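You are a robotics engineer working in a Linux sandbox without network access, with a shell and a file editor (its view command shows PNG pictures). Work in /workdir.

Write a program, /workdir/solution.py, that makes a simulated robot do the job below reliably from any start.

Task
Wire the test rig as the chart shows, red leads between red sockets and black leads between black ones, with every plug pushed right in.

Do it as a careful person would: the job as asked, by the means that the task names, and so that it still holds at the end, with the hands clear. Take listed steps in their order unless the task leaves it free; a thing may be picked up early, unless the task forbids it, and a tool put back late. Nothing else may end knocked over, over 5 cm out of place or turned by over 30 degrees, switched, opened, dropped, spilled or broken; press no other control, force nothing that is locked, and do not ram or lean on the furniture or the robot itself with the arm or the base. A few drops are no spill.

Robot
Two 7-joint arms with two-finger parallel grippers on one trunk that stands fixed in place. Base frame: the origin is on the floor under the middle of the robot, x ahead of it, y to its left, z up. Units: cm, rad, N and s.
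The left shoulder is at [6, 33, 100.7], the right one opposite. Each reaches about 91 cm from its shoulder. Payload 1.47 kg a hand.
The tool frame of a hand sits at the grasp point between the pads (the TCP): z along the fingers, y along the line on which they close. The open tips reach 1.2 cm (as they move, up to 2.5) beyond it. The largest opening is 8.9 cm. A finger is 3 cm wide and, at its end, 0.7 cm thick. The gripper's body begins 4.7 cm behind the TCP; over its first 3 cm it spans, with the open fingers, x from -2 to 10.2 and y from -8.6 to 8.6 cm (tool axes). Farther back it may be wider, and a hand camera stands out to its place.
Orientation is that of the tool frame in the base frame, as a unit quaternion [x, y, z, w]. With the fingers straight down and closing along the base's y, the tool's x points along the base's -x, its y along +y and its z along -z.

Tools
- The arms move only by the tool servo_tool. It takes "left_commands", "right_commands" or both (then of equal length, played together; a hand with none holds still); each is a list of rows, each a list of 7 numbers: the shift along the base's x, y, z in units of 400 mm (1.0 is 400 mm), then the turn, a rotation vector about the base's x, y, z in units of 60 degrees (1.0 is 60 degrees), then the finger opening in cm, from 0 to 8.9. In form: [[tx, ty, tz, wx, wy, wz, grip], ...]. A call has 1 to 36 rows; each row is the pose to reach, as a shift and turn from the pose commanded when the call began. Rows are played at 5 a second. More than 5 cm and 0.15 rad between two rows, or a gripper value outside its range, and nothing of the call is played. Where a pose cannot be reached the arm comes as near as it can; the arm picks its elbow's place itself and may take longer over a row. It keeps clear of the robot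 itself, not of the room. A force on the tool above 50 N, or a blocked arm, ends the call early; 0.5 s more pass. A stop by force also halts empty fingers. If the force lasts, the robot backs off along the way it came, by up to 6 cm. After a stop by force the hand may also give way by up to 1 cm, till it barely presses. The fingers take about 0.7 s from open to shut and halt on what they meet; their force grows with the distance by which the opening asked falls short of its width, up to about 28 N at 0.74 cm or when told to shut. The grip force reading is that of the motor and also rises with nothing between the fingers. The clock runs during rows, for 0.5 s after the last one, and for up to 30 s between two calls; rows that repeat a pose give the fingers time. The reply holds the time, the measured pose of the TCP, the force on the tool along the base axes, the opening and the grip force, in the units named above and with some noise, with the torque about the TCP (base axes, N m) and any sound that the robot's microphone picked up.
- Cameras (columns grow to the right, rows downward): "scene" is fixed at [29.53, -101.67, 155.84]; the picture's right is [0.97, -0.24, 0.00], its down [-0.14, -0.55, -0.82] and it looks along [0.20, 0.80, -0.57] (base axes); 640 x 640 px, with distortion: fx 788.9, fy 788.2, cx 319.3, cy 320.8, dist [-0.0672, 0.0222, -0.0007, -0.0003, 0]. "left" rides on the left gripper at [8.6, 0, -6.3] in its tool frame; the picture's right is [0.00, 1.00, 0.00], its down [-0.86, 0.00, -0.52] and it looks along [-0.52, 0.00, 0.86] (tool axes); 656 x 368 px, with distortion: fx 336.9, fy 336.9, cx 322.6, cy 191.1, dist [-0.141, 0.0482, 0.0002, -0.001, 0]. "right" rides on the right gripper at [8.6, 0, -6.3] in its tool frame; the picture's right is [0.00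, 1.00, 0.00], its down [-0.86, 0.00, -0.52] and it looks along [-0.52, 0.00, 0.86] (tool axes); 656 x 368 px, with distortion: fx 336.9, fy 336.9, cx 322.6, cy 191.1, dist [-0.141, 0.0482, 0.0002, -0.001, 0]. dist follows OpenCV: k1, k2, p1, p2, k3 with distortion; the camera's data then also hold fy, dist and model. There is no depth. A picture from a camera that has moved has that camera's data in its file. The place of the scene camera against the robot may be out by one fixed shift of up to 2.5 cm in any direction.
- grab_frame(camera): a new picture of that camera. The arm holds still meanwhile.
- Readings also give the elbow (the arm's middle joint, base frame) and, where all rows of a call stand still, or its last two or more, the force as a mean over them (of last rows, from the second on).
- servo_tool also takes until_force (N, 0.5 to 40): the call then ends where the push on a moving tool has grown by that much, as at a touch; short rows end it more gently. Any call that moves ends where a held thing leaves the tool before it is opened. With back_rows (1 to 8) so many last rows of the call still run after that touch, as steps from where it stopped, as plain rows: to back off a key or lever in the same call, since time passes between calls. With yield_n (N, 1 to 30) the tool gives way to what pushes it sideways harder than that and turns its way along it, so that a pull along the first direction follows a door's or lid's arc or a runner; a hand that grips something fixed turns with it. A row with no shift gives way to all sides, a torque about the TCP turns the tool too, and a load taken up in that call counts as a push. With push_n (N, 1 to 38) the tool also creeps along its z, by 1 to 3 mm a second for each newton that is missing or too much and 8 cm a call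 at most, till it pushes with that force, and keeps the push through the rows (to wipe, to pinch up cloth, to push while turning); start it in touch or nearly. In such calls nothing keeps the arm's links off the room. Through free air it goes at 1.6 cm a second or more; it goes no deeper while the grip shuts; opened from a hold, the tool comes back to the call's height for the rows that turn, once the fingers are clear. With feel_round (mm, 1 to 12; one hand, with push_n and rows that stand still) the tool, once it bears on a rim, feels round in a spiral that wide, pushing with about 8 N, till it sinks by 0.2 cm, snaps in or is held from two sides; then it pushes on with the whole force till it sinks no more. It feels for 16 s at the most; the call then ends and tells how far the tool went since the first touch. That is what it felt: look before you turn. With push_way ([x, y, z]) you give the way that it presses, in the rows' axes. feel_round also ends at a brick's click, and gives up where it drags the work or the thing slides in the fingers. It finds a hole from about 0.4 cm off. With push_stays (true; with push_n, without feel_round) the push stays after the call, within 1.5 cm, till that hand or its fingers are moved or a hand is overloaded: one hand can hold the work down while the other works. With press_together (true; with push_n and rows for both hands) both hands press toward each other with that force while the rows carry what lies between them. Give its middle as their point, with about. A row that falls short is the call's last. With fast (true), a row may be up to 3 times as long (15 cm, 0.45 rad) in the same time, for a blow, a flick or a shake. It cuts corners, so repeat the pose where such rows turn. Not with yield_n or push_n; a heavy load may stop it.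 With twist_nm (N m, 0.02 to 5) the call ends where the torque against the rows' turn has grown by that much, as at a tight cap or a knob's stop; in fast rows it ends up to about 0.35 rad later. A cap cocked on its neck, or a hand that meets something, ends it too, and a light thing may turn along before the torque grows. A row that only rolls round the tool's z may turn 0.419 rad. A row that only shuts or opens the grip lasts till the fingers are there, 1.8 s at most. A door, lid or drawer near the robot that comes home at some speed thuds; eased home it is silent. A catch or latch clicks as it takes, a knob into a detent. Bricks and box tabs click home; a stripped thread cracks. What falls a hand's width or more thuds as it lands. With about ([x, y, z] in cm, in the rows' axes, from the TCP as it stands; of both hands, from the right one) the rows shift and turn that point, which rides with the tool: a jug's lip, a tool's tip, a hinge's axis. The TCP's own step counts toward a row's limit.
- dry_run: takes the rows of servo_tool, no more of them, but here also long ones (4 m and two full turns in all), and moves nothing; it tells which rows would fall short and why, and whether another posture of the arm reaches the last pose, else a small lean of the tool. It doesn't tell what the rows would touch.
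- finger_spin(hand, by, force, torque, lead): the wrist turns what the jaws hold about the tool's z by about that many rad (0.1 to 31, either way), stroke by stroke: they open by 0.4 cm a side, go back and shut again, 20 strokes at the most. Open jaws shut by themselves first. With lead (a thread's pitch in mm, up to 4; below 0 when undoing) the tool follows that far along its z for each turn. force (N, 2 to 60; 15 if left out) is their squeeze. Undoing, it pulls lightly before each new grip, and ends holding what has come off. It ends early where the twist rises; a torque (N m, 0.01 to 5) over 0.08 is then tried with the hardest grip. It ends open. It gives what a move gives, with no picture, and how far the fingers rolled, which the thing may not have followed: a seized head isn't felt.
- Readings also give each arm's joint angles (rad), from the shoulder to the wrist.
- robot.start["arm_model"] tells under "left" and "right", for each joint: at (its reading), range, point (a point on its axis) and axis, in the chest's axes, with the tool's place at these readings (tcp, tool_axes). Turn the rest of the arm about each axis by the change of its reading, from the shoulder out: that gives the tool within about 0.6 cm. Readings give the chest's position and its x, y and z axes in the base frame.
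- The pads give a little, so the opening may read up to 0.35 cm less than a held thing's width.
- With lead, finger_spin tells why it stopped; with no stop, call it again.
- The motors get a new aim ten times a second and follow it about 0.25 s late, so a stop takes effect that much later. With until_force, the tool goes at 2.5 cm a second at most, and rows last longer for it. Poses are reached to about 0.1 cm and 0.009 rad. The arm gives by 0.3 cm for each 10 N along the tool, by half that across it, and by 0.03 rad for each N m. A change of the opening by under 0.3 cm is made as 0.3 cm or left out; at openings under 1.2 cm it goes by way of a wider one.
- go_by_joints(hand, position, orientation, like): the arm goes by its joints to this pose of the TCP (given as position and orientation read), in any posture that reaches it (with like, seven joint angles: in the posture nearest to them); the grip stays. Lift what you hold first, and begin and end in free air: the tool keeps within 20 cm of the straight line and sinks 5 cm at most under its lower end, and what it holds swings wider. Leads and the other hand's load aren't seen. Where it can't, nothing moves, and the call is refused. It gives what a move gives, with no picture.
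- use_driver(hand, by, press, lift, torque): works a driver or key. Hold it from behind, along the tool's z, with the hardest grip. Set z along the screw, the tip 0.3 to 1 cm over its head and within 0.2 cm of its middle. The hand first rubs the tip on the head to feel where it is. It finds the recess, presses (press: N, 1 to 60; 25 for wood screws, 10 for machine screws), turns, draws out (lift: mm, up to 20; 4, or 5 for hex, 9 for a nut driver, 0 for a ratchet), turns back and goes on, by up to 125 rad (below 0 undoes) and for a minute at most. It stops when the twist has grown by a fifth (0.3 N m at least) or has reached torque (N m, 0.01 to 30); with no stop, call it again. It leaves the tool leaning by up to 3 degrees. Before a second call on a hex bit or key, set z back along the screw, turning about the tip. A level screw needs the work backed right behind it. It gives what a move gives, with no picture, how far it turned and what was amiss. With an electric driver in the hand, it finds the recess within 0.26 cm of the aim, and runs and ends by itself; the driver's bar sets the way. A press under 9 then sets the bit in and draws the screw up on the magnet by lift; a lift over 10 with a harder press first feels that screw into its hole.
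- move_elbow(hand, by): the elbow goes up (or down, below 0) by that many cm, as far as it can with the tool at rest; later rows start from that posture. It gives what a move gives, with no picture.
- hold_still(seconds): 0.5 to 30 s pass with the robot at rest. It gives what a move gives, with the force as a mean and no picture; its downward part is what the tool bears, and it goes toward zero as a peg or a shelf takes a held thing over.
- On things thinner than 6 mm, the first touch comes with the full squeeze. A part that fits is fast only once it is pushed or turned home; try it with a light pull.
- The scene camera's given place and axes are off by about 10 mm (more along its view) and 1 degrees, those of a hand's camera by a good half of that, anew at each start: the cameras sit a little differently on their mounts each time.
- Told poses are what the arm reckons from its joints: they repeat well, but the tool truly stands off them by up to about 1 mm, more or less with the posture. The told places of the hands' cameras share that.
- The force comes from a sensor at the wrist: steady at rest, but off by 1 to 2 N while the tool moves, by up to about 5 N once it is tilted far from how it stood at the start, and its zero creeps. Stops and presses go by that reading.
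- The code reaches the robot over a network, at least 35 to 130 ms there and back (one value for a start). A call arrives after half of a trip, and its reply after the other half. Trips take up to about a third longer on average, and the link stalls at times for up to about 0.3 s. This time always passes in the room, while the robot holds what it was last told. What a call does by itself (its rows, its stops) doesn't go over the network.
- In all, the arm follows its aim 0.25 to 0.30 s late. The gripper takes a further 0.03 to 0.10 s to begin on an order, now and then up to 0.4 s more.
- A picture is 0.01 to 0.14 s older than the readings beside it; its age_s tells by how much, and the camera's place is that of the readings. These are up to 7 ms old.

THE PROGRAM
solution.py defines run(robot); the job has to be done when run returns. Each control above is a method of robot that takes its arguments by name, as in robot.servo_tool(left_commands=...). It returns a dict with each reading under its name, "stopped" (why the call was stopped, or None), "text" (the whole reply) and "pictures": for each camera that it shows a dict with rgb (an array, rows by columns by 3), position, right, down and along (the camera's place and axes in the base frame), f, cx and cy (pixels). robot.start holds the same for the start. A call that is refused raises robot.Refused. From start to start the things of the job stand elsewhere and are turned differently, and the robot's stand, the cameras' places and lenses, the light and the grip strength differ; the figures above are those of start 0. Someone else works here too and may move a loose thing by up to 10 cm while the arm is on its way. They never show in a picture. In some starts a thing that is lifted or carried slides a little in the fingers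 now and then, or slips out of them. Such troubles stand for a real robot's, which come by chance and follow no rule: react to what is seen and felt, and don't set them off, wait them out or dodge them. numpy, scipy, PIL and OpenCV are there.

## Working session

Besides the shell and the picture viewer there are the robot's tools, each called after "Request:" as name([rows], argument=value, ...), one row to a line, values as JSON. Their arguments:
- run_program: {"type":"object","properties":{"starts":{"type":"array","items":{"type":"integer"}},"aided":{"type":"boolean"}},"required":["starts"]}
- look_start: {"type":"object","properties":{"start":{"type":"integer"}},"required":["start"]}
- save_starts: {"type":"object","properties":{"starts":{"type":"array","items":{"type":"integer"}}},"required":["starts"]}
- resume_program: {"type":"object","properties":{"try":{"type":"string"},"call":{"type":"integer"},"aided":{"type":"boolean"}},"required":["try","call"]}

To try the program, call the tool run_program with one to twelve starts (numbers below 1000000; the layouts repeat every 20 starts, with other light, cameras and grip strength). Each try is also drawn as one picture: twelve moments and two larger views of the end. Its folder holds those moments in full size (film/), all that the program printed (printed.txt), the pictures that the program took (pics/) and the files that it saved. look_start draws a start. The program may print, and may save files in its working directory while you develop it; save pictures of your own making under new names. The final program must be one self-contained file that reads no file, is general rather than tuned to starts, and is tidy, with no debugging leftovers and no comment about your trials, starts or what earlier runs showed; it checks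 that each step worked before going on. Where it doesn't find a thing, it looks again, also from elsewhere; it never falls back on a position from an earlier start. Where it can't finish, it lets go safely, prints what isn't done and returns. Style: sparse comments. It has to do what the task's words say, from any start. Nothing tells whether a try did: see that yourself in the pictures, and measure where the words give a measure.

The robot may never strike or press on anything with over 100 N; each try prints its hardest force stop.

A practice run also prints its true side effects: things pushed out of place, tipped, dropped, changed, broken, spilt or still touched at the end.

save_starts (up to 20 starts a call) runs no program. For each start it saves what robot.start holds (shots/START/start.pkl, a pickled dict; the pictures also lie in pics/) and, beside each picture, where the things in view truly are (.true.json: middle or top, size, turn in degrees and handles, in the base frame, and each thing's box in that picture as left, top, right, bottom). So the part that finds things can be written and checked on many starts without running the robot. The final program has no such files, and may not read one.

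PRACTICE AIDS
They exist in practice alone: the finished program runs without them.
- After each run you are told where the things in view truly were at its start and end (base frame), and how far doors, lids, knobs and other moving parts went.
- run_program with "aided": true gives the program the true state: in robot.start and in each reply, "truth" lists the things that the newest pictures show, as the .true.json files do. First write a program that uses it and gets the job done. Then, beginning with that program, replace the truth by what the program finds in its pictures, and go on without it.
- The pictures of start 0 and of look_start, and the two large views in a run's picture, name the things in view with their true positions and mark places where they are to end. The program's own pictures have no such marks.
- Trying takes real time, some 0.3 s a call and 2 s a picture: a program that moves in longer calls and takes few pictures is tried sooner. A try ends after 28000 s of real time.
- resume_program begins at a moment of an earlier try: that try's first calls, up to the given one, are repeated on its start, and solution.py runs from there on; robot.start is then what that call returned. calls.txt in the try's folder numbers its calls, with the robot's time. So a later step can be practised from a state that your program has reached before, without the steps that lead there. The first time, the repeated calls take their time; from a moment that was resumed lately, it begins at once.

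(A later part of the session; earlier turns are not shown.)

```bash
cd /workdir && cat src/80_job.py
```

```text
# ---------------------------------------------------------------- the job

MAX_SETBACKS = 12


class Job:
    def __init__(self, robot):
        self.robot, self.readings, self.heard_snap = robot, dict(robot.start), False
        self.world = World()
        self.arms = {hand: Arm(self, hand) for hand in HANDS}
        self.left, self.right = self.arms["left"], self.arms["right"]
        self.left.other, self.right.other = self.right, self.left
        # Until the wall has been seen, only the room that the left arm already takes is known to be free.
        self.world.wall = float(max((self.left.kin.balls(self.left.q, WIDE)[0, :, 1] + BALL_RADII).max(), 47.0))
        self.leads = {colour: Leads(colour, self.world) for colour in COLOURS}
        self.setbacks = {task: 0 for task in itertools.product(CHART[::-1], COLOURS)}
        self.busy, self.task, self.focus = self.left, next(iter(self.setbacks)), 0.0
        self.failed, self.doubts, self.searches, self.shifts = [], [], 0, 0

    def call(self, name, **arguments):
        reply = getattr(self.robot, name)(**arguments)
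        self.readings.update(reply)
        self.heard_snap |= any(line.startswith("heard") and "snap" in line for line in reply["text"].splitlines())
        return reply

    def use(self, arm):
        arm.other.park()
        self.busy = arm
        return arm

    def arm_choices(self):
        return sorted(((arm, 0.4 * (arm is not self.busy) + arm.mishaps) for arm in self.arms.values()),
                      key=lambda choice: choice[1])

    def plugs(self):
        return [plug for leads in self.leads.values() for plug in leads.loose + list(leads.seated.values())]

    def middle(self, link):
        return np.mean([self.world.sockets[key][1] for key in itertools.product(link, COLOURS)])

    # ------------------------------------------------------------ looking

    def look_round(self, y, variant=0, arm=None):
        """Four pictures of the sockets and the bench before them, round one place along the row."""
        world = self.world
        dx, dy = ((0, 0), (4, -11), (-4, 11), (-9, 0), (9, 0), (0, -24), (0, 24))[variant % 7]
        y = min(y + dy, world.wall - 27)
        if arm is None:
            arm = self.busy if abs(y - self.busy.kin.shoulder[1]) < 42 else self.busy.other
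        self.use(arm).set_grip(WIDE)
        side = 1 if arm.pose[0][1] > y else -1
        views = [arm.look_from([world.row + dx - back, y + side * aside, world.bench + 37],
                               [world.row + dx - aim, y + side * aside * 0.7, world.bench])
                 for back, aim, aside in ((20, 10, 9), (4, 11, 9), (4, 11, -9), (20, 12, -9))]
        return [view for view in views if view is not None]

    def find_sockets(self):
        """Find the sockets and calibrate both hand cameras on them; returns the pictures taken."""
        world, top = self.world, self.world.bench + 6.7
        views = [View(self.robot.start["pictures"][hand], arm.mount, hand, arm.grip) for hand, arm in self.arms.items()]
        first = [view.at_height(pixels, top)[0, 0] for view in views for pixels in find_pairs(view, top)]
        if first:
            world.row = float(np.median(first))
        for arm in self.arms.values():
            arm.move(np.r_[arm.pose[0][:2], max(arm.pose[0][2], top + 26)], grip=WIDE)
        for variant in range(6):
            views += self.look_round(-16, variant, self.right) + self.look_round(22, variant, self.left)
            pairs = match_pairs(views, top)
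            if len(pairs) == len(PORTS):
                break
            world.row = float(np.median([places[0, 0] for places, _ in pairs])) if pairs else 45.0 + 7 * variant
            views = views[-8:] if len(pairs) > len(PORTS) else views
        else:
            raise Trouble(f"{len(pairs)} socket pairs were found instead of {len(PORTS)}.")
        sockets, sightings = {}, []
        for port, (places, seen) in zip(PORTS, pairs):
            for k, colour in enumerate(COLOURS):
                sockets[port, colour] = places[k]
                sightings += [(view, (port, colour), pixels[k]) for view, pixels in seen]
        adjust(sockets, sightings, {hand: arm.mount for hand, arm in self.arms.items()})
        for view in views:
            view.place(view.mount)
        world.set_rig(sockets, views)
        return views

    def survey(self):
        world, views = self.world, self.find_sockets()
        amplifier = world.units[0]
        world.wall = max(world.wall, amplifier.middle[1] + amplifier.high[1])
        wall = find_wall(views, world)
        if wall is None:
            view = self.left.look_from([world.row - 14, world.wall - 18, world.bench + 37],
                                       [world.row - 14, world.wall - 5, world.bench])
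            wall = view and find_wall([view], world)
        if wall is not None:
            world.wall = wall - 0.5
        dev("survey", self, wall)
        self.take_in(views)

    def take_in(self, views):
        if len(views) < 2:
            return
        self.world.track(views, self.world.units)
        for view in views:
            add_maps(view, self.world)
        for leads in self.leads.values():
            leads.update(views)
        cords = [plug.cord for plug in self.plugs() if plug.port and plug.cord is not None]
        self.world.arches = np.concatenate([np.zeros((0, 3))] + cords)
        for red, black in itertools.product(*(self.leads[colour].free_leads() for colour in COLOURS)):
            if red[0].cord is not None and black[0].cord is not None:
                votes = lies_over(views, self.world, red[0].cord, black[0].cord)
                if votes:
                    top, bottom = (red, black) if votes > 0 else (black, red)
                    for plug in top + bottom:
                        plug.under = (plug.under - set(bottom)) | (set(top) if plug in bottom else set())
        dev("seen", self, views)

    # ------------------------------------------------------------ handling a plug

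    def look_closer(self, arm, plug, grasp):
        """Check from close by that the plug is still there, and refine its place."""
        views = [arm.look()]
        if arm.move(grasp.p + 3.5 * grasp.retreat, grasp.R, until_force=4):
            raise Trouble("something is in the way over a plug")
        views.append(arm.look())
        for view in views:
            add_maps(view, self.world)
        near = fit_plug(views, self.world, plug.colour, plug.centre, plug.axis, 0.4)
        dev("near", plug, near)
        if near is None and grasp.kind == "ends":
            return
        if near is None or near.score < 0.5 or norm(near.centre - plug.centre) > 1.3 or near.axis @ plug.axis < 0.93:
            self.doubts.append(plug.centre)
            self.leads[plug.colour].loose.remove(plug)
            raise Trouble("a plug is no longer where it was seen")
        ray = unit(near.centre - views[1].p)
        centre, axis = near.centre + 0.6 * ray * ((plug.centre - near.centre) @ ray), unit(near.axis + 0.5 * plug.axis)
        lowest = self.world.bench + BARREL_R
        if abs(centre[2] - lowest + 0.1) < 0.32 and abs(axis[2]) < 0.1 and ray[2] < -0.5:
            centre, axis = centre + ray * (lowest - centre[2]) / ray[2], unit(axis * [1, 1, 0])
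        plug.centre, plug.axis = centre, axis
        grasp.follow(plug)

    def close_on(self, arm, grasp):
        room = 0.0 if grasp.kind == "ends" else grasp.tip_room(self.world)
        feel = room < 0.7 and grasp.retreat[2] > 0.8
        way = interpolate([arm.pose, (grasp.p + 2.2 * grasp.retreat, grasp.R), (grasp.p + 0.9 * grasp.retreat, grasp.R)])
        way += interpolate([way[-1], (grasp.p - (room + 0.35) * feel * grasp.retreat, grasp.R)], 0.25)
        touched = arm.play(way, until_force=3)
        short = (arm.pose[0] - grasp.p) @ grasp.retreat
        dev("touch", touched, short, room, feel)
        if touched and short > grasp.slack:
            raise Trouble("the fingers met something on their way to a plug")
        if touched or feel:
            arm.move(arm.pose[0] + (0.08 if touched else 0.2) * grasp.retreat)
        arm.set_grip(0)
        if not grasp.holds(arm.width):
            raise Trouble(f"the fingers closed to {arm.width:.1f} cm, which is not the width of the {grasp.kind}")
        grasp.settle(arm.pose)

    def take(self, plug, plan):
        arm, grasp = self.use(plan.arm), plan.grasp
        arm.set_grip(grasp.opening)
        if not arm.take_posture(plan.posture):
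            arm.mishaps += 0.5
            arm.bad_postures.append(plan.posture)
            raise Trouble("the arm found no way to a plug")
        standing = grasp.kind != "cord" and self.world.socket_under(plug) is not None
        try:
            if grasp.kind != "cord" and not standing:
                self.look_closer(arm, plug, grasp)
            self.close_on(arm, grasp)
        except Trouble:
            self.failed.append((grasp.p, grasp.R))
            self.let_go(arm, grasp)
            raise
        if standing:
            arm.move(arm.pose[0] + 2 * UP, step=0.4, until_force=14)

    def let_go(self, arm, grasp):
        arm.set_grip(grasp.opening)
        p, R = arm.pose
        if p[2] < self.world.bench + 12:
            arm.move(p + 5 * unit(UP - 2 * R[:, 2]), until_force=5)

    def route_to_bench(self, arm, grasp, plug, aim):
        others = [other for other in self.plugs() if other not in (plug, plug.mate)]
        clutter = clutter_near(plug, others, self.world.bench, arm.pose[0], 45)[:, :3]
        if plug.mate is not None:
            clutter = np.r_[clutter, [plug.mate.centre, plug.mate.tip, plug.mate.tail]]
        anchor = next((end for end in (plug, plug.mate) if end is not None and end.port), None)
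        routes = ways_to_bench(self.world, grasp, arm.pose, clutter, anchor, aim)[:120]
        safe = (route for route in routes if arm.end_of(interpolate([arm.pose] + route), 0.1) is not None)
        return next((route for route in itertools.islice(safe, 6) if arm.can_follow(route)), None)

    def lay_down(self, arm, grasp, plug, aim=None, way_back=()):
        """Put what the hand holds down on open bench, going as far along `way_back` as that needs."""
        for waypoint in [None, *way_back]:
            if waypoint is not None:
                arm.feel_through([waypoint], 6)
            if arm.width < 0.1:
                break
            route = self.route_to_bench(arm, grasp, plug, aim)
            dev("lay", route and route[-1][0])
            if route is not None and not arm.feel_through(route, 6):
                break
        if arm.width > 0.1:
            p, R = arm.pose
            drop = min((p + R @ grasp.centre)[2] - PIN_R, lowest_finger((p, R)) - 0.15) - self.world.bench
            way = interpolate([(p, R), (p - drop * UP, R)], 0.25)
            while len(way) > 1 and arm.end_of(way, -1) is None:
                way.pop()
            arm.play(way, until_force=3)
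            if grasp.kind != "cord":
                plug.centre, plug.axis = arm.pose[0] + arm.pose[1] @ grasp.centre, arm.pose[1] @ grasp.axis
        self.let_go(arm, grasp)

    def line_up(self, arm, grasp, key, yaw):
        """Measure the held plug and the hole in one picture; returns the hole's place."""
        for _ in range(4):
            if not grasp.holds(arm.width):
                raise Trouble("a plug slipped out of the fingers")
            view, before, socket = arm.look(), grasp.tip, self.world.sockets[key]
            centre, axis, clear = fit_held(view, arm.pose, grasp.centre, grasp.axis)
            tilt = np.arccos(min(1.0, axis @ grasp.axis))
            hole, plain = find_hole(view, socket)
            dev("held", centre - grasp.centre, axis, tilt, clear, hole - socket, plain)
            if clear.sum() < 1.25 + 2 * tilt:
                centre, axis, tilt = grasp.centre, grasp.axis, 0.0
            grasp.centre, grasp.axis = centre, axis
            moved = plain < 0.75 and self.world.track([view], [self.world.unit_of(key)])
            if norm(grasp.tip - before) < 0.25 and tilt < 0.1 and not moved:
                return socket if plain < 0.75 else hole
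            if arm.feel_through([grasp.hover(self.world.sockets[key], yaw)]):
                raise Trouble("the hand met something over a socket")
        raise Trouble("the plug does not stay still in the fingers")

    def regrip(self, arm, grasp, hole, depth):
        """Take a fresh hold, well clear of the top, of a plug that stands part way in its socket."""
        arm.set_grip(RELEASE)
        p, R = arm.pose
        centre = np.r_[(p + R @ grasp.tip)[:2], hole[2] - min(depth, PIN_L - 0.3) + REACH]
        arm.move(p + max(0.2, hole[2] + 1.0 - lowest_finger(arm.pose)) * UP)
        arm.set_grip(0)
        p, R = arm.pose
        grasp.centre, grasp.axis = (centre - p) @ R * [1, 0, 1], unit(-UP @ R * [1, 0, 1])
        if not grasp.holds(arm.width):
            raise Trouble("the fingers missed a plug that stands in its socket")

    def stands_pull(self, arm):
        height = arm.pose[0][2]
        arm.play([arm.pose] * 6, push_n=5, push_way=UP.tolist())
        dev("pulled", arm.pose[0][2] - height)
        return arm.pose[0][2] < height + 0.16

    def push_home(self, arm, grasp, hole, yaw):
        """Lower the pin into the hole and push; True once it has snapped in and stands a light pull."""
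        # Coming down the line of sight makes up for the one thing that the picture can't tell.
        way = interpolate([arm.pose, grasp.sighting(hole, yaw, 2.0), grasp.sighting(hole, yaw, 0.7)], 1.0)
        way += interpolate([way[-1], grasp.sighting(hole, yaw, 0.05), grasp.over(hole, yaw, -PIN_L - 0.4)], 0.2)
        self.heard_snap = False
        arm.play(way, until_force=4)
        dev("first", arm.pose[0] - grasp.over(hole, yaw, 0)[0])
        for _ in range(2):
            if grasp.depth(arm.pose, hole) < -0.6:
                break
            arm.play([arm.pose] * 8, push_n=24, push_way=(-UP).tolist(), feel_round=4,
                     about=(arm.pose[1] @ grasp.tip + PIN_L / 2 * UP).tolist())
            depth = grasp.depth(arm.pose, hole)
            dev("pushed", arm, depth, self.heard_snap)
            if depth < 0.7:
                break
            if self.heard_snap:
                return self.stands_pull(arm)
            self.regrip(arm, grasp, hole, depth)
        return False

    def sweep(self, arm, grasp, key, yaw, angle):
        """Brush cords off a socket with the tip of the pin; one under the barrel keeps the plug from going home."""
        floor, R = np.inf, arm.pose[1]
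        for start, end in strokes(self.world, grasp, key, yaw, angle):
            if not arm.feel_through([(start + 2 * UP, R), (start + 0.7 * UP, R)], 4):
                arm.move(start - 0.5 * UP, step=0.15, until_force=2.5)
                floor = min(floor, arm.pose[0][2])
                line = [(np.r_[p[:2], floor], R) for p in (start + 0.6 * unit(end - start), end)]
                if arm.play(interpolate([arm.pose] + line, 0.45), until_force=3):
                    arm.move(arm.pose[0] + 0.5 * unit(start - end))
                dev("stroke", end - start, floor - start[2], norm(arm.pose[0] - start))
            arm.feel_through([(np.r_[arm.pose[0][:2], start[2] + 2], R)])

    def insert(self, arm, grasp, key, yaw):
        for attempt in range(5):
            if attempt:
                self.sweep(arm, grasp, key, yaw, (0, 0, 0.8, 0.4, -0.4)[attempt])
                if arm.feel_through([grasp.hover(self.world.sockets[key], yaw)]):
                    break
            hole = self.line_up(arm, grasp, key, yaw)
            if self.push_home(arm, grasp, hole, yaw):
                return
            arm.move(arm.pose[0] + (2 + max(grasp.depth(arm.pose, hole), -1)) * UP, step=0.5, until_force=14)
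        raise Trouble("a plug did not go home")

    def choose_way(self, arm, grasp, key):
        """The best way on from where the arm now stands that its controller, too, can follow."""
        ways = ways_to_socket(self.world, grasp, key)
        if ways:
            paths = [interpolate([arm.pose] + way.route + way.finish, 5.0, 0.2) for way in ways]
            cost = simulate(arm, [arm.q] * len(ways), paths) + [way.cost for way in ways]
            for i in np.argsort(cost)[:8]:
                dev("way", cost[i], ways[i].yaw, len(ways[i].route))
                if np.isfinite(cost[i]) and arm.can_follow(ways[i].route + ways[i].finish[:2]):
                    return ways[i]
        return None

    def plug_in(self, plug, port, plan):
        arm, grasp, key = plan.arm, plan.grasp, (port, plug.colour)
        dev("plan", plug, port, plan)
        self.take(plug, plan)
        way, way_back = self.choose_way(arm, grasp, key), []
        try:
            if way is None:
                arm.bad_postures.append(plan.posture)
                raise Trouble("the arm has no way from a plug to its socket")
            for waypoint in way.route:
                stopped = arm.feel_through([waypoint])
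                if stopped:
                    arm.mishaps += 0.5
                    raise Trouble(f"a plug could not be carried to its socket ({stopped})")
                way_back.insert(0, waypoint)
            self.insert(arm, grasp, key, way.yaw)
        except Trouble:
            self.failed.append((grasp.p, grasp.R))
            self.lay_down(arm, grasp, plug, self.handy_place(port), way_back)
            raise
        self.leads[plug.colour].seat(plug, port)
        arm.set_grip(RELEASE)
        arm.feel_through(way_out(arm.pose, way.yaw), 4)
        self.failed, self.searches, self.shifts = [], 0, 0
        for arm in self.arms.values():
            arm.mishaps, arm.bad_postures = 0, []

    def handy_place(self, port):
        """Where along the bench a plug for this port is best laid; near the shoulders, only the middle is handy."""
        socket = self.world.sockets[port, "red"]
        return socket[1] * (0.4 if socket[0] < 56 else 0.7)

    # ------------------------------------------------------------ the order of work

    def grasps_of(self, plug, least_contact=1.0):
        return barrel_grasps(self.world, plug, self.plugs(), self.failed, least_contact)

    def plan_insertion(self, plug, port):
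        grasps = self.grasps_of(plug)[:4]
        for lean in (0.28, 0.4):
            grasps += barrel_grasps(self.world, plug, self.plugs(), self.failed, 0.9, [lean])[:1]
        return best_plan(self.arm_choices(), cheapest(grasps),
                         lambda grasp: ways_to_socket(self.world, grasp, (port, plug.colour)))

    def plan_shift(self, plug):
        """How to draw a plug into the open by any hold; of a seated plug, its lead's loose end."""
        near = (self.world, plug, self.plugs(), self.failed)
        grasps = cord_grasps(*near)[:4]
        if not plug.port:
            grasps += self.grasps_of(plug, 0.6)[:2] + end_grasps(*near)[:6]
        return best_plan(self.arm_choices(), cheapest(grasps),
                         lambda grasp: [Way(0, 0, [(grasp.p + 2 * grasp.retreat, grasp.R)],
                                            [(grasp.p + 3 * grasp.retreat + 5 * UP, grasp.R)])])

    def shift(self, plug, plan, aim=None):
        dev("shift", plug, plan)
        self.shifts += 1
        self.take(plug, plan)
        self.lay_down(plan.arm, plan.grasp, plug, aim)

    def advance(self, choices):
        """Take the best of (cost, link, plug, port): put the plug in, or first move it to where it can be taken."""
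        best, shift_plans = (np.inf,), {}
        for cost, link, plug, port in sorted(choices, key=lambda choice: choice[0]):
            if best[0] < cost + 1.5:
                break
            plan = self.plan_insertion(plug, port)
            dev("option", cost, plug, port, plan)
            if plan is not None and cost + plan.cost < best[0]:
                best = (cost + plan.cost, link, plug, port, plan, False)
            strain = 6.5 if plan is None else plan.cost - plan.grasp.cost
            cost += 1.3 + 1.5 * self.shifts + min(strain, 6.5)
            if cost < best[0] and plug not in shift_plans:
                plan = shift_plans[plug] = self.plan_shift(plug)
                if plan is not None and cost + plan.grasp.cost < best[0]:
                    best = (cost + plan.grasp.cost, link, plug, port, plan, True)
        if len(best) == 1:
            self.doubts += [plug.centre for plug in shift_plans]
            raise Missing("no way was found to take a plug")
        _, link, plug, port, plan, shift_first = best
        self.task, self.focus = (link, plug.colour), 0.5 * (plug.centre[1] + self.middle(link))
        if shift_first:
            out_of_reach = plan.grasp.kind == "barrel" and self.world.rig_distance(plug.centre) > 3
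            aim = self.handy_place(port) if out_of_reach or self.shifts else None
            self.focus = plug.centre[1] - 4 if aim is None else 0.5 * (aim + plug.centre[1])
            self.setbacks[self.task] += 0.5
            self.shift(plug, plan, aim)
        else:
            self.plug_in(plug, port, plan)

    def finish_lead(self, link, end):
        self.task, self.focus = (link, end.colour), self.middle(link) + 4
        if end.mate is not None and (end.surety > 0.7 or self.searches > 2):
            self.advance([(0, link, end.mate, PARTNER[end.port])])
            return
        plan = self.plan_shift(end) if self.searches % 3 == 2 else None
        if plan is not None:
            self.shift(end, plan)
        raise Missing(f"the other end of a {end.colour} lead was not found")

    def beginnings(self, leads):
        """Ways to begin a lead of one colour, as (cost, link, plug, port)."""
        world = self.world
        links = [link for link in CHART if not any(port in leads.seated for port in link)]
        groups = leads.free_leads()

        def doubt(group):
            return 4 * (len(group) == 1) + sum(8 * max(0, 0.8 - plug.score)
                                               + sum(norm(plug.centre - spot) < 1.5 for spot in self.doubts)
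                                               for plug in group)

        def misfit(link, group):
            return (np.mean([plug.centre[1] for plug in group]) - self.middle(link) - 10) ** 2 + 1000 * doubt(group)

        count = min(len(links), len(groups))
        matches = min((list(zip(some, others)) for some in itertools.combinations(links, count)
                       for others in itertools.permutations(groups, count)),
                      key=lambda match: sum(misfit(*pair) for pair in match))
        for link, group in matches:
            setbacks = self.setbacks[link, leads.colour]
            gaps = [float(world.rig_distance(plug.centre)) for plug in group]
            covered = any(top.port is None for plug in group for top in plug.under)
            # From right to left, the finished leads hang clear of the plugs that are still to be taken.
            cost = 2.5 * CHART[::-1].index(link) + 4 * covered + 0.08 * min(*gaps, 15) + 0.3 * setbacks + doubt(group)
            # Close to the shoulder, a hand reaches OUT only from the right, so the red plug has to go in first.
            if "OUT" in link and leads.colour == "black" and "OUT" not in self.leads["red"].seated:
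                cost += 3 + 4 * (world.sockets["OUT", "red"][0] < 56)
            for plug, gap in zip(group, gaps) if setbacks < MAX_SETBACKS else ():
                later = 0.5 * (gap > min(gaps))
                if plug.mate is not None:
                    # The cord will draw the second plug toward the rig.
                    drawn = Plug(plug.colour, plug.mate.centre + 2.5 * AHEAD, plug.mate.axis)
                    later += min([3.2] + [grasp.cost for grasp in barrel_grasps(world, drawn, [], [])])
                yield cost + later, link, plug, link[1]
                yield cost + later + 1.2, link, plug, link[0]

    def undone(self):
        return [(link, colour) for link, colour in self.setbacks
                if not all(port in self.leads[colour].seated for port in link)]

    def to_do(self):
        return [task for task in self.undone() if self.setbacks[task] < MAX_SETBACKS]

    def step(self):
        for link, colour in self.to_do():
            for port in link:
                if port in self.leads[colour].seated:
                    return self.finish_lead(link, self.leads[colour].seated[port])
        self.task = self.to_do()[0]
        self.focus = self.middle(self.task[0]) + 6
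        choices = [choice for leads in self.leads.values() for choice in self.beginnings(leads)]
        if not choices:
            raise Missing("no free lead was found")
        return self.advance(choices)

    def withdraw(self):
        for arm in (self.busy, self.busy.other):
            arm.set_grip(max(arm.grip, RELEASE))
            arm.get_clear()
            arm.park()

    def work(self):
        self.survey()
        while self.to_do():
            variant = 0
            try:
                self.step()
            except Trouble as trouble:
                print(f"{'-'.join(self.task[0])}, {self.task[1]}: {trouble}")
                self.setbacks[self.task] += 1
                if isinstance(trouble, Missing):
                    self.searches += 1
                    variant = self.searches - 1
            self.busy.get_clear()
            self.take_in(self.look_round(self.focus, variant))
            if not self.to_do():
                for link in CHART[::2]:
                    self.take_in(self.look_round(self.middle(link)))


def run(robot):
    job = Job(robot)
    try:
        job.work()
    except Trouble as trouble:
        print(trouble)
    finally:
        job.withdraw()
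    for link, colour in job.undone():
        print(f"Not done: the {colour} lead from {link[0]} to {link[1]}.")
```

```bash
cd /workdir && cat src/70_plan.py; cat dev/build.sh; cat dev/devwrap.py
```

```text
# ---------------------------------------------------------------- planning

LOOK_HEIGHT, SHOULDER_ROOM = 11.0, 0.4
REACH = BARREL_L / 2 + PIN_L
WIDTHS = {"barrel": (1.05, 1.45), "ends": (2.2, 3.1), "cord": (0.1, 0.8)}


class Grasp:
    """A pinch on a plug's barrel, its ends or its cord. `centre` and `axis` of what is held are in the tool frame.

    `slack` is how far short of its pose the hand may stop and still take hold.
    """

    def __init__(self, kind, centre, axis, p, R, retreat, opening, slack):
        self.kind, self.p, self.R, self.retreat, self.opening, self.slack = kind, p, R, retreat, opening, slack
        self.centre, self.axis = (centre - p) @ R, axis @ R
        self.cost, self.trail = 0.0, 0.0

    @property
    def tip(self):
        return self.centre + REACH * self.axis

    def holds(self, width):
        return WIDTHS[self.kind][0] < width < WIDTHS[self.kind][1]

    def follow(self, plug):
        """Go along with the plug to its newly measured place."""
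        change = turn(np.cross(self.R @ self.axis, plug.axis))
        self.R, self.retreat = change @ self.R, change @ self.retreat
        self.p = plug.centre - self.R @ self.centre

    def settle(self, pose):
        """The fingers have closed at this pose and drawn the thing between them."""
        centre = self.p + self.R @ self.centre
        self.p, self.R = pose
        self.centre = (centre - self.p) @ self.R * [1, 0, 1]

    def contact(self):
        """The length of the barrel that lies between the pads."""
        line = self.centre + np.linspace(-0.5, 0.5, 28)[:, None] * BARREL_L * self.axis
        return BARREL_L * np.mean((np.abs(line[:, 0]) < FINGER_HALF) & (line[:, 2] < FINGER_TIP - 0.03))

    def tip_room(self, world):
        """How much farther the fingertips could go before they touch the bench or a unit."""
        tips = self.p + np.array([[x, side * (self.opening / 2 + y), FINGER_TIP] for x in (-1.5, 0, 1.5)
                                  for side in (-1, 1) for y in (0, 0.7)]) @ self.R.T
        depths = np.arange(-0.3, 1.0, 0.03)
        tips = tips - depths[:, None, None] * self.retreat
        free = np.minimum(world.bench_distance(tips), world.rig_distance(tips)).min(1) > 0
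        return depths[-1 if free.all() else free.argmin()]

    def over(self, place, yaw, height):
        """The tool pose that has the pin upright, its tip `height` over a place."""
        R = frame(-UP, heading(yaw)) @ frame(self.axis, UP).T
        return place + height * UP - R @ self.tip, R

    def sighting(self, place, yaw, height):
        """The pose with the pin upright and its tip `height` up the camera's line of sight to a place."""
        p, R = self.over(place, yaw, 0)
        ray = R @ (self.tip - CAMERA_PLACE)
        return p + ray * height / ray[2], R

    def hover(self, socket, yaw):
        """The pose that shows the hole between the pin's tip and the picture's lower edge."""
        _, down, along = (self.tip - CAMERA_PLACE) @ CAMERA_AXES
        return self.sighting(socket + np.clip(18 * (0.49 - down / along), 0.8, 1.6) * heading(yaw), yaw, 3.0)

    def depth(self, pose, hole):
        return hole[2] - (pose[0] + pose[1] @ self.tip)[2]

    def lying(self, place, yaw):
        """The tool pose that has the held thing level at a place, with the hand over it."""
        R = frame(heading(yaw), -UP) @ frame(self.axis, UP).T
        return place - R @ self.centre, R


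def way_in(axis, roll):
    return turn(axis * roll) @ frame(axis, 1e-3 * AHEAD - UP)[:, 0]


def side_grasp(kind, centre, axis, roll, lean, opening, depth):
    """The hand leans toward the cord, the fingers just short of the barrel's shoulder and `depth` past its axis."""
    inward = way_in(axis, roll)
    R = frame(np.cos(lean) * inward + np.sin(lean) * axis, -axis)
    along = BARREL_L / 2 - SHOULDER_ROOM - FINGER_TIP * np.sin(lean) - FINGER_HALF * np.cos(lean)
    inset = depth - FINGER_TIP * np.cos(lean) - FINGER_HALF * np.sin(lean)
    return Grasp(kind, centre, axis, centre + along * axis + inset * inward, R, -inward, opening, max(depth - 0.12, 0.2))


def end_grasp(plug, roll, side, offset):
    """The fingertips rest on the pin and the sleeve; this needs no room beside the plug."""
    inward = way_in(plug.axis, roll)
    R = frame(inward, side * np.cross(plug.axis, inward))
    p = plug.centre - (FINGER_TIP + SLEEVE_R) * inward + offset * R[:, 0]
    return Grasp("ends", plug.centre, plug.axis, p, R, -inward, 4.2, 0.25)


def hand_distance(points, opening):
    """From points in the tool frame to the hand."""
    folded = np.concatenate([points[..., :1], np.abs(points[..., 1:2]) - opening / 2, points[..., 2:]], -1)
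    balls = hand_balls(opening)
    balls = balls[balls[:, 2] < -1]
    return np.min([box_distance(folded, (-FINGER_HALF, 0, -0.8), (FINGER_HALF, 0.7, FINGER_TIP)),
                   box_distance(folded, (-0.7, 0, -1.8), (0.7, 1.35, 1.8)),
                   (norm(points[..., None, :] - balls[:, :3]) - balls[:, 3]).min(-1)], 0)


def lowest_finger(pose):
    corners = np.array([[x, 0, z] for x in (-FINGER_HALF, FINGER_HALF) for z in (-0.8, FINGER_TIP)])
    return (pose[0] + corners @ pose[1].T)[:, 2].min()


def hand_room(world, poses, opening):
    """The least room between the hand and fixed things, but for that under the fingertips."""
    balls = hand_balls(opening)
    centres = np.array([p + balls[:, :3] @ R.T for p, R in poses])
    surfaces = np.minimum(world.rig_distance(centres), world.bench_distance(centres)) + 0.6 * (balls[:, 2] > 1.5)
    return (np.minimum(surfaces, world.upright_distance(centres)) - balls[:, 3]).min()


def clutter_near(plug, plugs, bench, spot, reach=18):
    """Rows of (x, y, z, radius, harm) for the plugs and cords round a spot on a plug or its cord."""
    rows = [np.zeros((0, 5))]
    for other in plugs:
        if other is not plug or norm(spot - plug.centre) > 3:
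            line = other.centre + np.outer([-2, -0.8, -0.4, 0, 0.4, 0.8, 1.8, 2.4, 2.8], other.axis)
            rows.append(np.c_[line, [0.3] + [BARREL_R] * 5 + [PIN_R] * 3, [3] + [5] * 5 + [3] * 3])
        if other.cord is not None and len(other.cord) > 1:
            cord = np.r_[other.cord, 0.5 * (other.cord[1:] + other.cord[:-1])]
            if other is plug or other.mate is plug:
                cord = cord[norm(cord - spot) > 2.8]
            low = np.abs(cord[:, 2] - bench) < 0.7
            cord[low, 2] = bench + 0.2
            rows.append(np.c_[cord, np.full(len(cord), 0.2), np.where(low, 2.5, 1.2)])
    rows = np.concatenate(rows)
    return rows[norm(rows[:, :3] - spot) < reach]


def risk(world, grasp, clutter, failed):
    """What a grasp costs for the things near it and for failures at like poses; infinite if there is no room."""
    way = grasp.p + np.arange(0, 8, 1.3)[:, None] * grasp.retreat
    room = hand_room(world, [(p, grasp.R) for p in way], grasp.opening)
    if room < 0.15 or grasp.tip_room(world) < 0.03:
        return np.inf
    cost = 2.5 * max(0, 0.6 - room)
    cost += sum(2.0 / (1 + (norm(grasp.p - p) + 6 * norm(turn_between(R, grasp.R))) ** 2) for p, R in failed)
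    if len(clutter):
        local, margin = (clutter[:, :3] - way[:, None]) @ grasp.R, 0.1 + 1.3 * clutter[:, 3]
        half = grasp.opening / 2
        touched = (margin - hand_distance(local, grasp.opening).min(0)) / 0.4
        caged = (margin - box_distance(local[0], (-1.5, -half, -4.7), (1.5, half, FINGER_TIP))) / 0.4
        cost += max((clutter[:, 4] * np.clip(touched, 0, 1)).max(),
                    (np.maximum(clutter[:, 4], 3.5) * np.clip(caged, 0, 1)).max())
    return cost


def rolls_about(axis, lying):
    if lying:
        return np.array([0, 0.1, -0.1, 0.18, -0.18, 0.26, -0.26])
    return np.arange(-5, 7) * np.pi / 6 if abs(axis[2]) > 0.5 else np.arange(-4, 5) * 0.3


def cheapest(grasps):
    return sorted((grasp for grasp in grasps if np.isfinite(grasp.cost)), key=lambda grasp: grasp.cost)


def barrel_grasps(world, plug, plugs, failed, least_contact=1.0, leans=(0.18, 0.09, 0.02, 0.28, 0.4)):
    """Ways to take a plug by its barrel, the cheapest first."""
    clutter = clutter_near(plug, plugs, world.bench, plug.tail)
    lying = abs(plug.centre[2] - world.bench) < 1.3
    styles = [(4 * abs(lean - 0.18) + (2.0 if lying else 0.2) * abs(roll), roll, lean)
              for roll in rolls_about(plug.axis, lying) for lean in leans]
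    options = []
    for base, roll, lean in sorted(styles):
        if options and base > options[0].cost + 1.0:
            break
        found = []
        for opening, depth in itertools.product((3.0, 2.4, 1.9), (0.8, 0.57, 0.45, 0.33, 0.22)):
            grasp = side_grasp("barrel", plug.centre, plug.axis, roll, lean, opening, depth)
            contact = grasp.contact()
            grasp.cost = base + 0.4 * (3 - opening) + 1.2 * max(0, 2 - contact) + 2.5 * max(0, 0.57 - depth)
            if contact >= least_contact and all(other.cost > grasp.cost for other in found):
                grasp.cost += risk(world, grasp, clutter, failed)
                found.append(grasp)
        options = cheapest(options + cheapest(found)[:1])
    return options


def end_grasps(world, plug, plugs, failed):
    if abs(plug.axis[2]) > 0.3:
        return []
    clutter = clutter_near(plug, plugs, world.bench, plug.tail)
    options = []
    for roll, side, offset in itertools.product(np.arange(-4, 5) * 0.12, (1, -1), (0, 0.5, -0.5, 0.9, -0.9)):
        grasp = end_grasp(plug, roll, side, offset)
        grasp.cost = 0.7 + 0.8 * abs(roll) + 0.6 * abs(offset) + risk(world, grasp, clutter, failed)
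        options.append(grasp)
    return cheapest(options)


def cord_grasps(world, plug, plugs, failed):
    """Ways to pinch the cord that leads from a plug, near its loose end."""
    options = []
    for i in range(3, 0 if plug.cord is None else len(plug.cord) - 2, 2):
        trail = CORD_LENGTH - i * CORD_STEP if plug.port else i * CORD_STEP
        if not 3 < trail < 26:
            continue
        spot, axis = plug.cord[i].copy(), unit(plug.cord[i + 2] - plug.cord[i - 2]) * (1 if plug.port else -1)
        lying = abs(spot[2] - world.bench) < 0.8
        if lying:
            spot[2], axis = world.bench + 0.2, unit(axis * [1, 1, 0])
        clutter = clutter_near(plug, plugs, world.bench, spot)
        found = []
        for roll, sense in itertools.product([0] if lying else rolls_about(axis, False), (1, -1)):
            grasp = side_grasp("cord", spot, sense * axis, roll, 0, 2.0 if lying else 3.0, 0.14 if lying else 1.0)
            grasp.trail, grasp.axis = trail, sense * grasp.axis
            grasp.cost = 0.8 + 0.15 * trail + 1.5 * (1 - grasp.retreat[2]) + risk(world, grasp, clutter, failed)
            found.append(grasp)
        options += cheapest(found)[:2]
    return cheapest(options)


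def carry_route(world, grasp, socket, yaw, swing, front):
    """Waypoints from the grasp to over a socket. They come from the front, which keeps the cord off the rig."""
    hover, R = grasp.hover(socket, yaw)
    high = socket[2] + (7 if grasp.p[0] < min(world.row, socket[0]) - 4 else 13)
    pin = grasp.R @ grasp.axis
    lifted = grasp.p + 3 * (-pin if pin[2] < -0.7 else grasp.retreat)
    raised, before = (np.r_[p[:2], max(high, lifted[2])] for p in (lifted, socket - front * heading(yaw)))
    route = [(lifted, grasp.R), (raised, grasp.R)]
    if swing:
        route.append((0.6 * raised + 0.4 * before, turn(swing * UP) @ grasp.R))
    return route + [(before, turn(0.4 * turn_between(R, route[-1][1])) @ R), (hover + 1.5 * UP, R), (hover, R)]


def way_out(pose, yaw):
    """Waypoints off a seated plug: back, then fingers down so that no cord stays on them, then up."""
    p, R = pose
    back = p - 2.6 * heading(yaw) + 0.3 * UP
    dipped = turn(0.7 * np.cross(UP, heading(yaw))) @ R
    drawn = back + FINGER_TIP * (R - dipped)[:, 2] - 3.5 * heading(yaw) + 1.5 * UP
    return [(back, R), (drawn, dipped), (drawn - 3 * heading(yaw) + 12 * UP, dipped)]


def strokes(world, grasp, key, yaw, angle):
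    """Tool positions (start, end) that draw the pin's tip across a socket and on, as far as there is room."""
    box = world.unit_of(key)
    for way in angle + np.pi * np.array([0, 1, -0.5, 0.5]):
        line = []
        for length in np.arange(-0.8, 4.5, 0.25):
            pose = grasp.over(world.sockets[key] + length * heading(box.yaw + way), yaw, 0)
            if length * np.cos(way) < 3 and hand_room(world, [pose], 2 * BARREL_R) > 0.1:
                line.append(pose[0])
            elif length > -0.7:
                break
        if len(line) > 8:
            yield line[0], line[-1]


Way = namedtuple("Way", "cost yaw route finish")


def ways_to_socket(world, grasp, key):
    """Ways to carry a held plug to a socket (route), put it in and leave it (finish), the cheapest first."""
    socket, ways = world.sockets[key], []
    for offset in (0, 0.25, -0.25, 0.42, -0.42, 0.6, -0.6, 0.8, -0.8, 1.05):
        yaw = world.unit_of(key).yaw + offset
        seated = grasp.over(socket, yaw, -PIN_L)
        finish = [seated] + way_out(seated, yaw)
        room = hand_room(world, interpolate([grasp.hover(socket, yaw)] + finish[:3], 0.7), RELEASE)
        for swing, front in itertools.product((0, 1.5, -1.5), (13, 6)) if room > 0.1 else ():
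            angle = norm(turn_between(turn(swing * UP) @ grasp.R, seated[1]))
            if angle < 2.6 and not (swing and angle > norm(turn_between(grasp.R, seated[1])) - 0.5):
                cost = 1.5 * offset ** 2 + 0.3 * abs(swing) + 3 * max(0, 0.35 - room) + 0.1 * (13 - front)
                ways.append(Way(cost, yaw, carry_route(world, grasp, socket, yaw, swing, front), finish))
    return sorted(ways, key=lambda way: way.cost)


def ways_to_bench(world, grasp, pose, clutter, anchor, aim):
    """Waypoints from a pose to where the held thing lies on open bench, the best first.

    `anchor` is the lead's seated plug, if it has one; `aim` is the place along the bench to head for, if any.
    """
    p, R = pose
    here, ways = p + R @ grasp.centre, []
    lying = here[2] < world.bench + 3 and here[0] > world.front - 4 and world.rig_distance(here) > 0.5
    high = p[2] + 1.5 if lying else max(p[2] + 2, world.bench + 15 + 0.3 * grasp.trail)
    places = here[1] + np.array([0, 4, -4, 9, -9]) if aim is None else aim + np.array([0, 3, -3, 7, -7, 12, -12])
    for back, y, yaw in itertools.product((8, 10, 12.5, 15, 18), places, np.arange(12) * np.pi / 6):
        place = np.array([world.row - back, min(y, world.wall - 12), world.bench + BARREL_R])
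        goal, turned = grasp.lying(place, yaw)
        body = place + np.outer([-1.5, 0, 1.5], heading(yaw))
        cost = max(0, 3 - norm(clutter[:, None, :3] - body).min(initial=9))
        cost += 0.6 * max(0, 7.5 + 0.6 * grasp.trail - world.rig_distance(place))
        cost += 0.5 * max(0, 30 - place[0]) + 0.6 * (1 - np.sin(yaw)) * (grasp.kind == "barrel")
        cost += 0.08 * norm(place - here) + (0 if aim is None else 0.2 * abs(y - aim))
        cost += (0.5 if grasp.kind == "barrel" else 1.5) * norm(turn_between(R, turned))
        cost += 2 * lying * (norm(place - here) + 5 * norm(turn_between(R, turned)) < 3)
        if anchor is not None:
            cost += 2 * max(0, norm(place - 2.5 * heading(yaw) - anchor.tail) - CORD_LENGTH + grasp.trail + 7)
        lifted = p + (high - p[2]) * (grasp.retreat if lying else UP)
        crossing = (np.r_[goal[:2], max(high, goal[2] + 1)], turned)
        if lying and world.rig_distance(np.linspace(here, place, 8)).min() < min(3, world.rig_distance(here) - 0.3):
            continue
        ways.append((cost, [(lifted, R), crossing, (goal + UP, turned)]))
    return [route for _, route in sorted(ways, key=lambda way: way[0])]


def simulate(arm, starts, paths):
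    """A cost for each start posture and tool path; infinite where the arm can't follow."""
    length = max(map(len, paths))
    padded = [path + path[-1:] * (length - len(path)) for path in paths]
    positions = np.array([[p for p, _ in path] for path in padded]).swapaxes(0, 1)
    rotations = np.array([[R for _, R in path] for path in padded]).swapaxes(0, 1)
    Q, ok = arm.kin.follow(np.array(starts), positions, rotations)
    margin = arm.kin.margin(Q).min(0)
    cost = np.full(len(paths), np.inf)
    ok &= margin > 0.06
    if ok.any():
        links, hand, cords = (room.min(0) for room in arm.clearance(Q[:, ok], planning=True))
        travel = np.abs(np.diff(Q[:, ok], axis=0)).sum((0, 2))
        crossing = np.abs(positions[:, ok, 1] - arm.kin.shoulder[1]).max(0) - 45
        strain = (4 * np.maximum(0.45 - margin[ok], 0) + 10 * np.maximum(0.18 - margin[ok], 0) + 0.5 * np.maximum(4 - links, 0) + 0.06 * travel
                  + 0.15 * np.maximum(crossing, 0) + 0.4 * np.clip(0.5 - cords, 0, 3))
        cost[ok] = np.where((links > 0.5) & (hand > 0), strain, np.inf)
    return cost


Plan = namedtuple("Plan", "cost arm posture grasp")


def best_plan(arms, grasps, ways_of):
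    """The best arm, posture and grasp; arms are (arm, cost), and ways_of(grasp) lists the ways on."""
    best = Plan(np.inf, None, None, None)
    for grasp in grasps:
        look, ways = (grasp.p + LOOK_HEIGHT * grasp.retreat, grasp.R), None
        for arm, extra in arms:
            base = grasp.cost + extra
            if best.cost < base + 1.2 or norm(grasp.p - arm.kin.shoulder) > 92:
                continue
            ways = ways_of(grasp) if ways is None else ways
            postures = arm.postures(*look, planning=True)[:10]
            for first in range(0, len(ways) if len(postures) else 0, 8):
                some = [way for way in ways[first:first + 8] if base + way.cost + 1.2 < best.cost]
                if not some:
                    break
                paths = [interpolate([look, (grasp.p, grasp.R)] + way.route + way.finish, 5.0, 0.2) for way in some]
                cost = simulate(arm, np.repeat(postures, len(some), 0), paths * len(postures))
                cost += base + np.tile([way.cost for way in some], len(postures))
                if cost.min() < best.cost:
                    best = Plan(cost.min(), arm, postures[cost.argmin() // len(some)], grasp)
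    return best if best.arm else None
#!/bin/sh
cd /workdir; cat src/*.py dev/devwrap.py > solution.py; python3 -m py_compile solution.py && echo built

# ---- development only
import time as _time, pickle as _pickle, sys as _sys, os as _os, glob as _glob
np.set_printoptions(precision=2, suppress=True, linewidth=220)
class _Log:
    def __init__(s, robot):
        s.r = robot; s.start = robot.start; s.Refused = robot.Refused; s.n = 0; s.t0 = _time.time()
    def __getattr__(s, name):
        f = getattr(s.r, name)
        def g(**k):
            try: r = f(**k)
            except s.Refused as e:
                print('  # refused', name, e); raise
            s.n += 1
            if name == 'grab_frame' and r.get('truth'): _Log.truths.append(r['truth'])
            if name == 'dry_run':
                print(f'  #{s.n} dry', r['text'][-230:] if 'short' in r['text'] else 'ok'); return r
            h = k.get('hand') or k.get('camera') or ('left' if 'left_commands' in k else 'right')
            if name == 'grab_frame':
                fs = sorted(_glob.glob('pics/*.png'))
                print(f'  #{s.n} look {h} {_os.path.basename(fs[-1]) if fs else ""}')
                _Log.pics += 1
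            else:
                ex = {a: b for a, b in k.items() if not a.endswith('commands') and a not in ('hand', 'position', 'orientation', 'like', 'push_way')}
                print(f"  #{s.n} {name[:5]} {h} n{len(k.get(h + '_commands', []))} {ex or ''} t{r['time']} real{_time.time() - s.t0:.0f} p{r[h + '_position']} F{r[h + '_contact_force']} w{r[h + '_gripper_width']} q{np.array(r[h + '_joint angles'])}",
                      ('dq %.2f' % np.abs(np.array(k['like']) - r[h + '_joint angles']).max()) if 'like' in k else '', (r['stopped'] or '')[:110],
                      [l for l in r['text'].split('\n') if ':' not in l or l.split(':')[0].startswith(('sound', 'heard', 'feel'))] or '')
            return r
        return g
_Log.pics = 0; _Log.truths = []; _Log.job = None
def _verdict(robot):
    if not _Log.truths: return ''
    _Log.truths.append(robot.grab_frame(camera='scene')['truth'])
    S = _Log.job.world.sockets; out = []; heights = {}
    def where(t):
        k = min(S, key=lambda k: norm(S[k][:2] - t['centre'][:2]))
        return k if norm(S[k][:2] - t['centre'][:2]) < 1.0 and t['tilt'] < 10 else None
    for T in _Log.truths[-14:]:
        for t in T:
            if 'plug' in t['name'] and where(t): heights[where(t)] = t['centre'][2] - {'OUT': 81.3, 'WOOFER': 82.8, 'TWEETER': 82.8}.get(where(t)[0], 80.8)
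    T = _Log.truths[-1]
    for i in range(0, 15, 3):
        a, b = where(T[i + 1]), where(T[i + 2])
        if not (a and b and PARTNER[a[0]] == b[0] and a[1] == b[1] == T[i]['name'].split()[0]): out.append(f'BAD {a} {b}')
    out += [f'HIGH {k} {v:.1f}' for k, v in heights.items() if v > 0.05]
    return f'verdict {out or "ok"} heights known {len(heights)}'
def _p(p): return 'None' if p is None else f'{p.colour[0]}{p.centre}{p.axis}{p.score:.2f}'
def _plan(p): return 'None' if p is None else f'{p.arm.hand} cost {p.cost:.2f} grasp {p.grasp.cost:.2f} {p.grasp.kind} retreat {p.grasp.retreat} axis {p.grasp.axis} centre {p.grasp.centre} open {p.grasp.opening}'
def _draw(v, plugs):
    im = v.rgb.copy()
    P = lambda x: np.clip(v.project(np.array(x))[0], -2000, 2000).round().astype(np.int32)
    for k, p in enumerate(plugs):
        if p.cord is not None:
            uv = P(p.cord); uv = uv[uv[:, 0] > -900]
            for q in uv: cv2.circle(im, tuple(q), 1, (0, 255, 255) if p.colour == 'red' else (0, 255, 0), -1)
        a = P([p.centre - p.axis * 1.35, p.centre + p.axis * 1.35, p.tip])
        if (a > -900).all():
            cv2.line(im, tuple(a[0]), tuple(a[1]), (255, 255, 255), 1); cv2.circle(im, tuple(a[2]), 3, (0, 0, 255), 1)
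    return im
_seen = [0]
def dev(what, *a):
    if what == 'survey':
        job = _Log.job = a[0]
        print('SURVEY', a[1:], job.world.bench, job.left.mount, job.right.mount)
        _pickle.dump(dict(sockets=dict(job.world.sockets), wall=job.world.wall, mounts={h: x.mount for h, x in job.arms.items()}), open('state.pkl', 'wb'))
    elif what == 'seen':
        job, views = a; _seen[0] += 1
        print('SEEN', _seen[0], 'views', len(views), 'bench %.2f' % job.world.bench)
        for L in job.leads.values():
            ends = L.open_ends() + L.loose
            for i, p in enumerate(ends):
                print('     ', i, p.port or '', _p(p), 'mate', ends.index(p.mate) if p.mate in ends else None, '%.1f' % p.surety, 'cord', None if p.cord is None else len(p.cord), 'gap %.1f' % job.world.rig_distance(p.centre), 'UNDER' if any(t.port is None for t in p.under) else '')
        ims = [_draw(v, job.plugs()) for v in views[-8:]]
        if len(ims) % 2: ims.append(ims[0] * 0)
        cv2.imwrite(f'seen{_seen[0]:02d}.jpg', np.vstack([np.hstack(ims[i:i + 2]) for i in range(0, len(ims), 2)])[:, :, ::-1])
        _pickle.dump(dict(leads={c: (L.loose, L.seated) for c, L in job.leads.items()} and {c: [dict(centre=p.centre, axis=p.axis, port=p.port, score=p.score, cord=p.cord, id=id(p), mate=id(p.mate)) for p in L.loose + list(L.seated.values())] for c, L in job.leads.items()},
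                          q={h: x.q for h, x in job.arms.items()}, parked={h: x.parked for h, x in job.arms.items()}, bench=job.world.bench, sockets=dict(job.world.sockets)), open(f'seen{_seen[0]:02d}.pkl', 'wb'))
    elif what == 'arch': print('ARCH', a[0].colour, a[0].port, [(e.port or _p(e), round(v[0], 2)) for e, v in a[2].items()], 'OK' if a[1] in a[2] else 'NOT FOLLOWED')
    elif what == 'near': print('NEAR', _p(a[0]), '->', _p(a[1]))
    elif what == 'plan': print('PLAN', a[1], _p(a[0]), _plan(a[2]))
    elif what == 'track':
        if a[1] > a[2] + 0.08: print('TRACK', list(a[0].local)[0][0], '%.2f %.2f' % a[1:3], a[3], '%.3f' % a[4], 'MOVED' if a[1] >= max(0.42, a[2] + 0.25) else '')
    elif what == 'option': print('   option %.2f' % a[0], a[2], _p(a[1]), _plan(a[3])[:60])
    elif what == 'shift': print('SHIFT', _p(a[0]), _plan(a[1]))
    elif what == 'pushed': print('PUSHED %.2f' % a[1], a[2])
    elif what == 'covered':
        if len(a[1]) >= 2 and max(a[1]) < 0.65: print('COVERED', a[0], np.array(a[1]))
    elif what == 'touch': print('TOUCH', bool(a[0]), np.array(a[1:]))
    else: print(what.upper(), *[np.round(x, 2) if isinstance(x, (float, np.ndarray)) else x for x in a])
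_run = run
def run(robot):
    out = _sys.stdout
    _sys.stdout = open('log.txt', 'w', buffering=1)
    try:
        _run(_Log(robot))
    finally:
        _sys.stdout = out
        L = open('log.txt').read().splitlines()
        print(_verdict(robot), 'pulls', sum(l.startswith('PULLED') for l in L), 'strokes', sum(l.startswith('STROKE') for l in L), 'leant', sum('leant' in l for l in L), 'troubles', sum(l.startswith(('OUT-', 'LOW-', 'HIGH-')) for l in L), *[l for l in L if l.startswith('Not done')])
```

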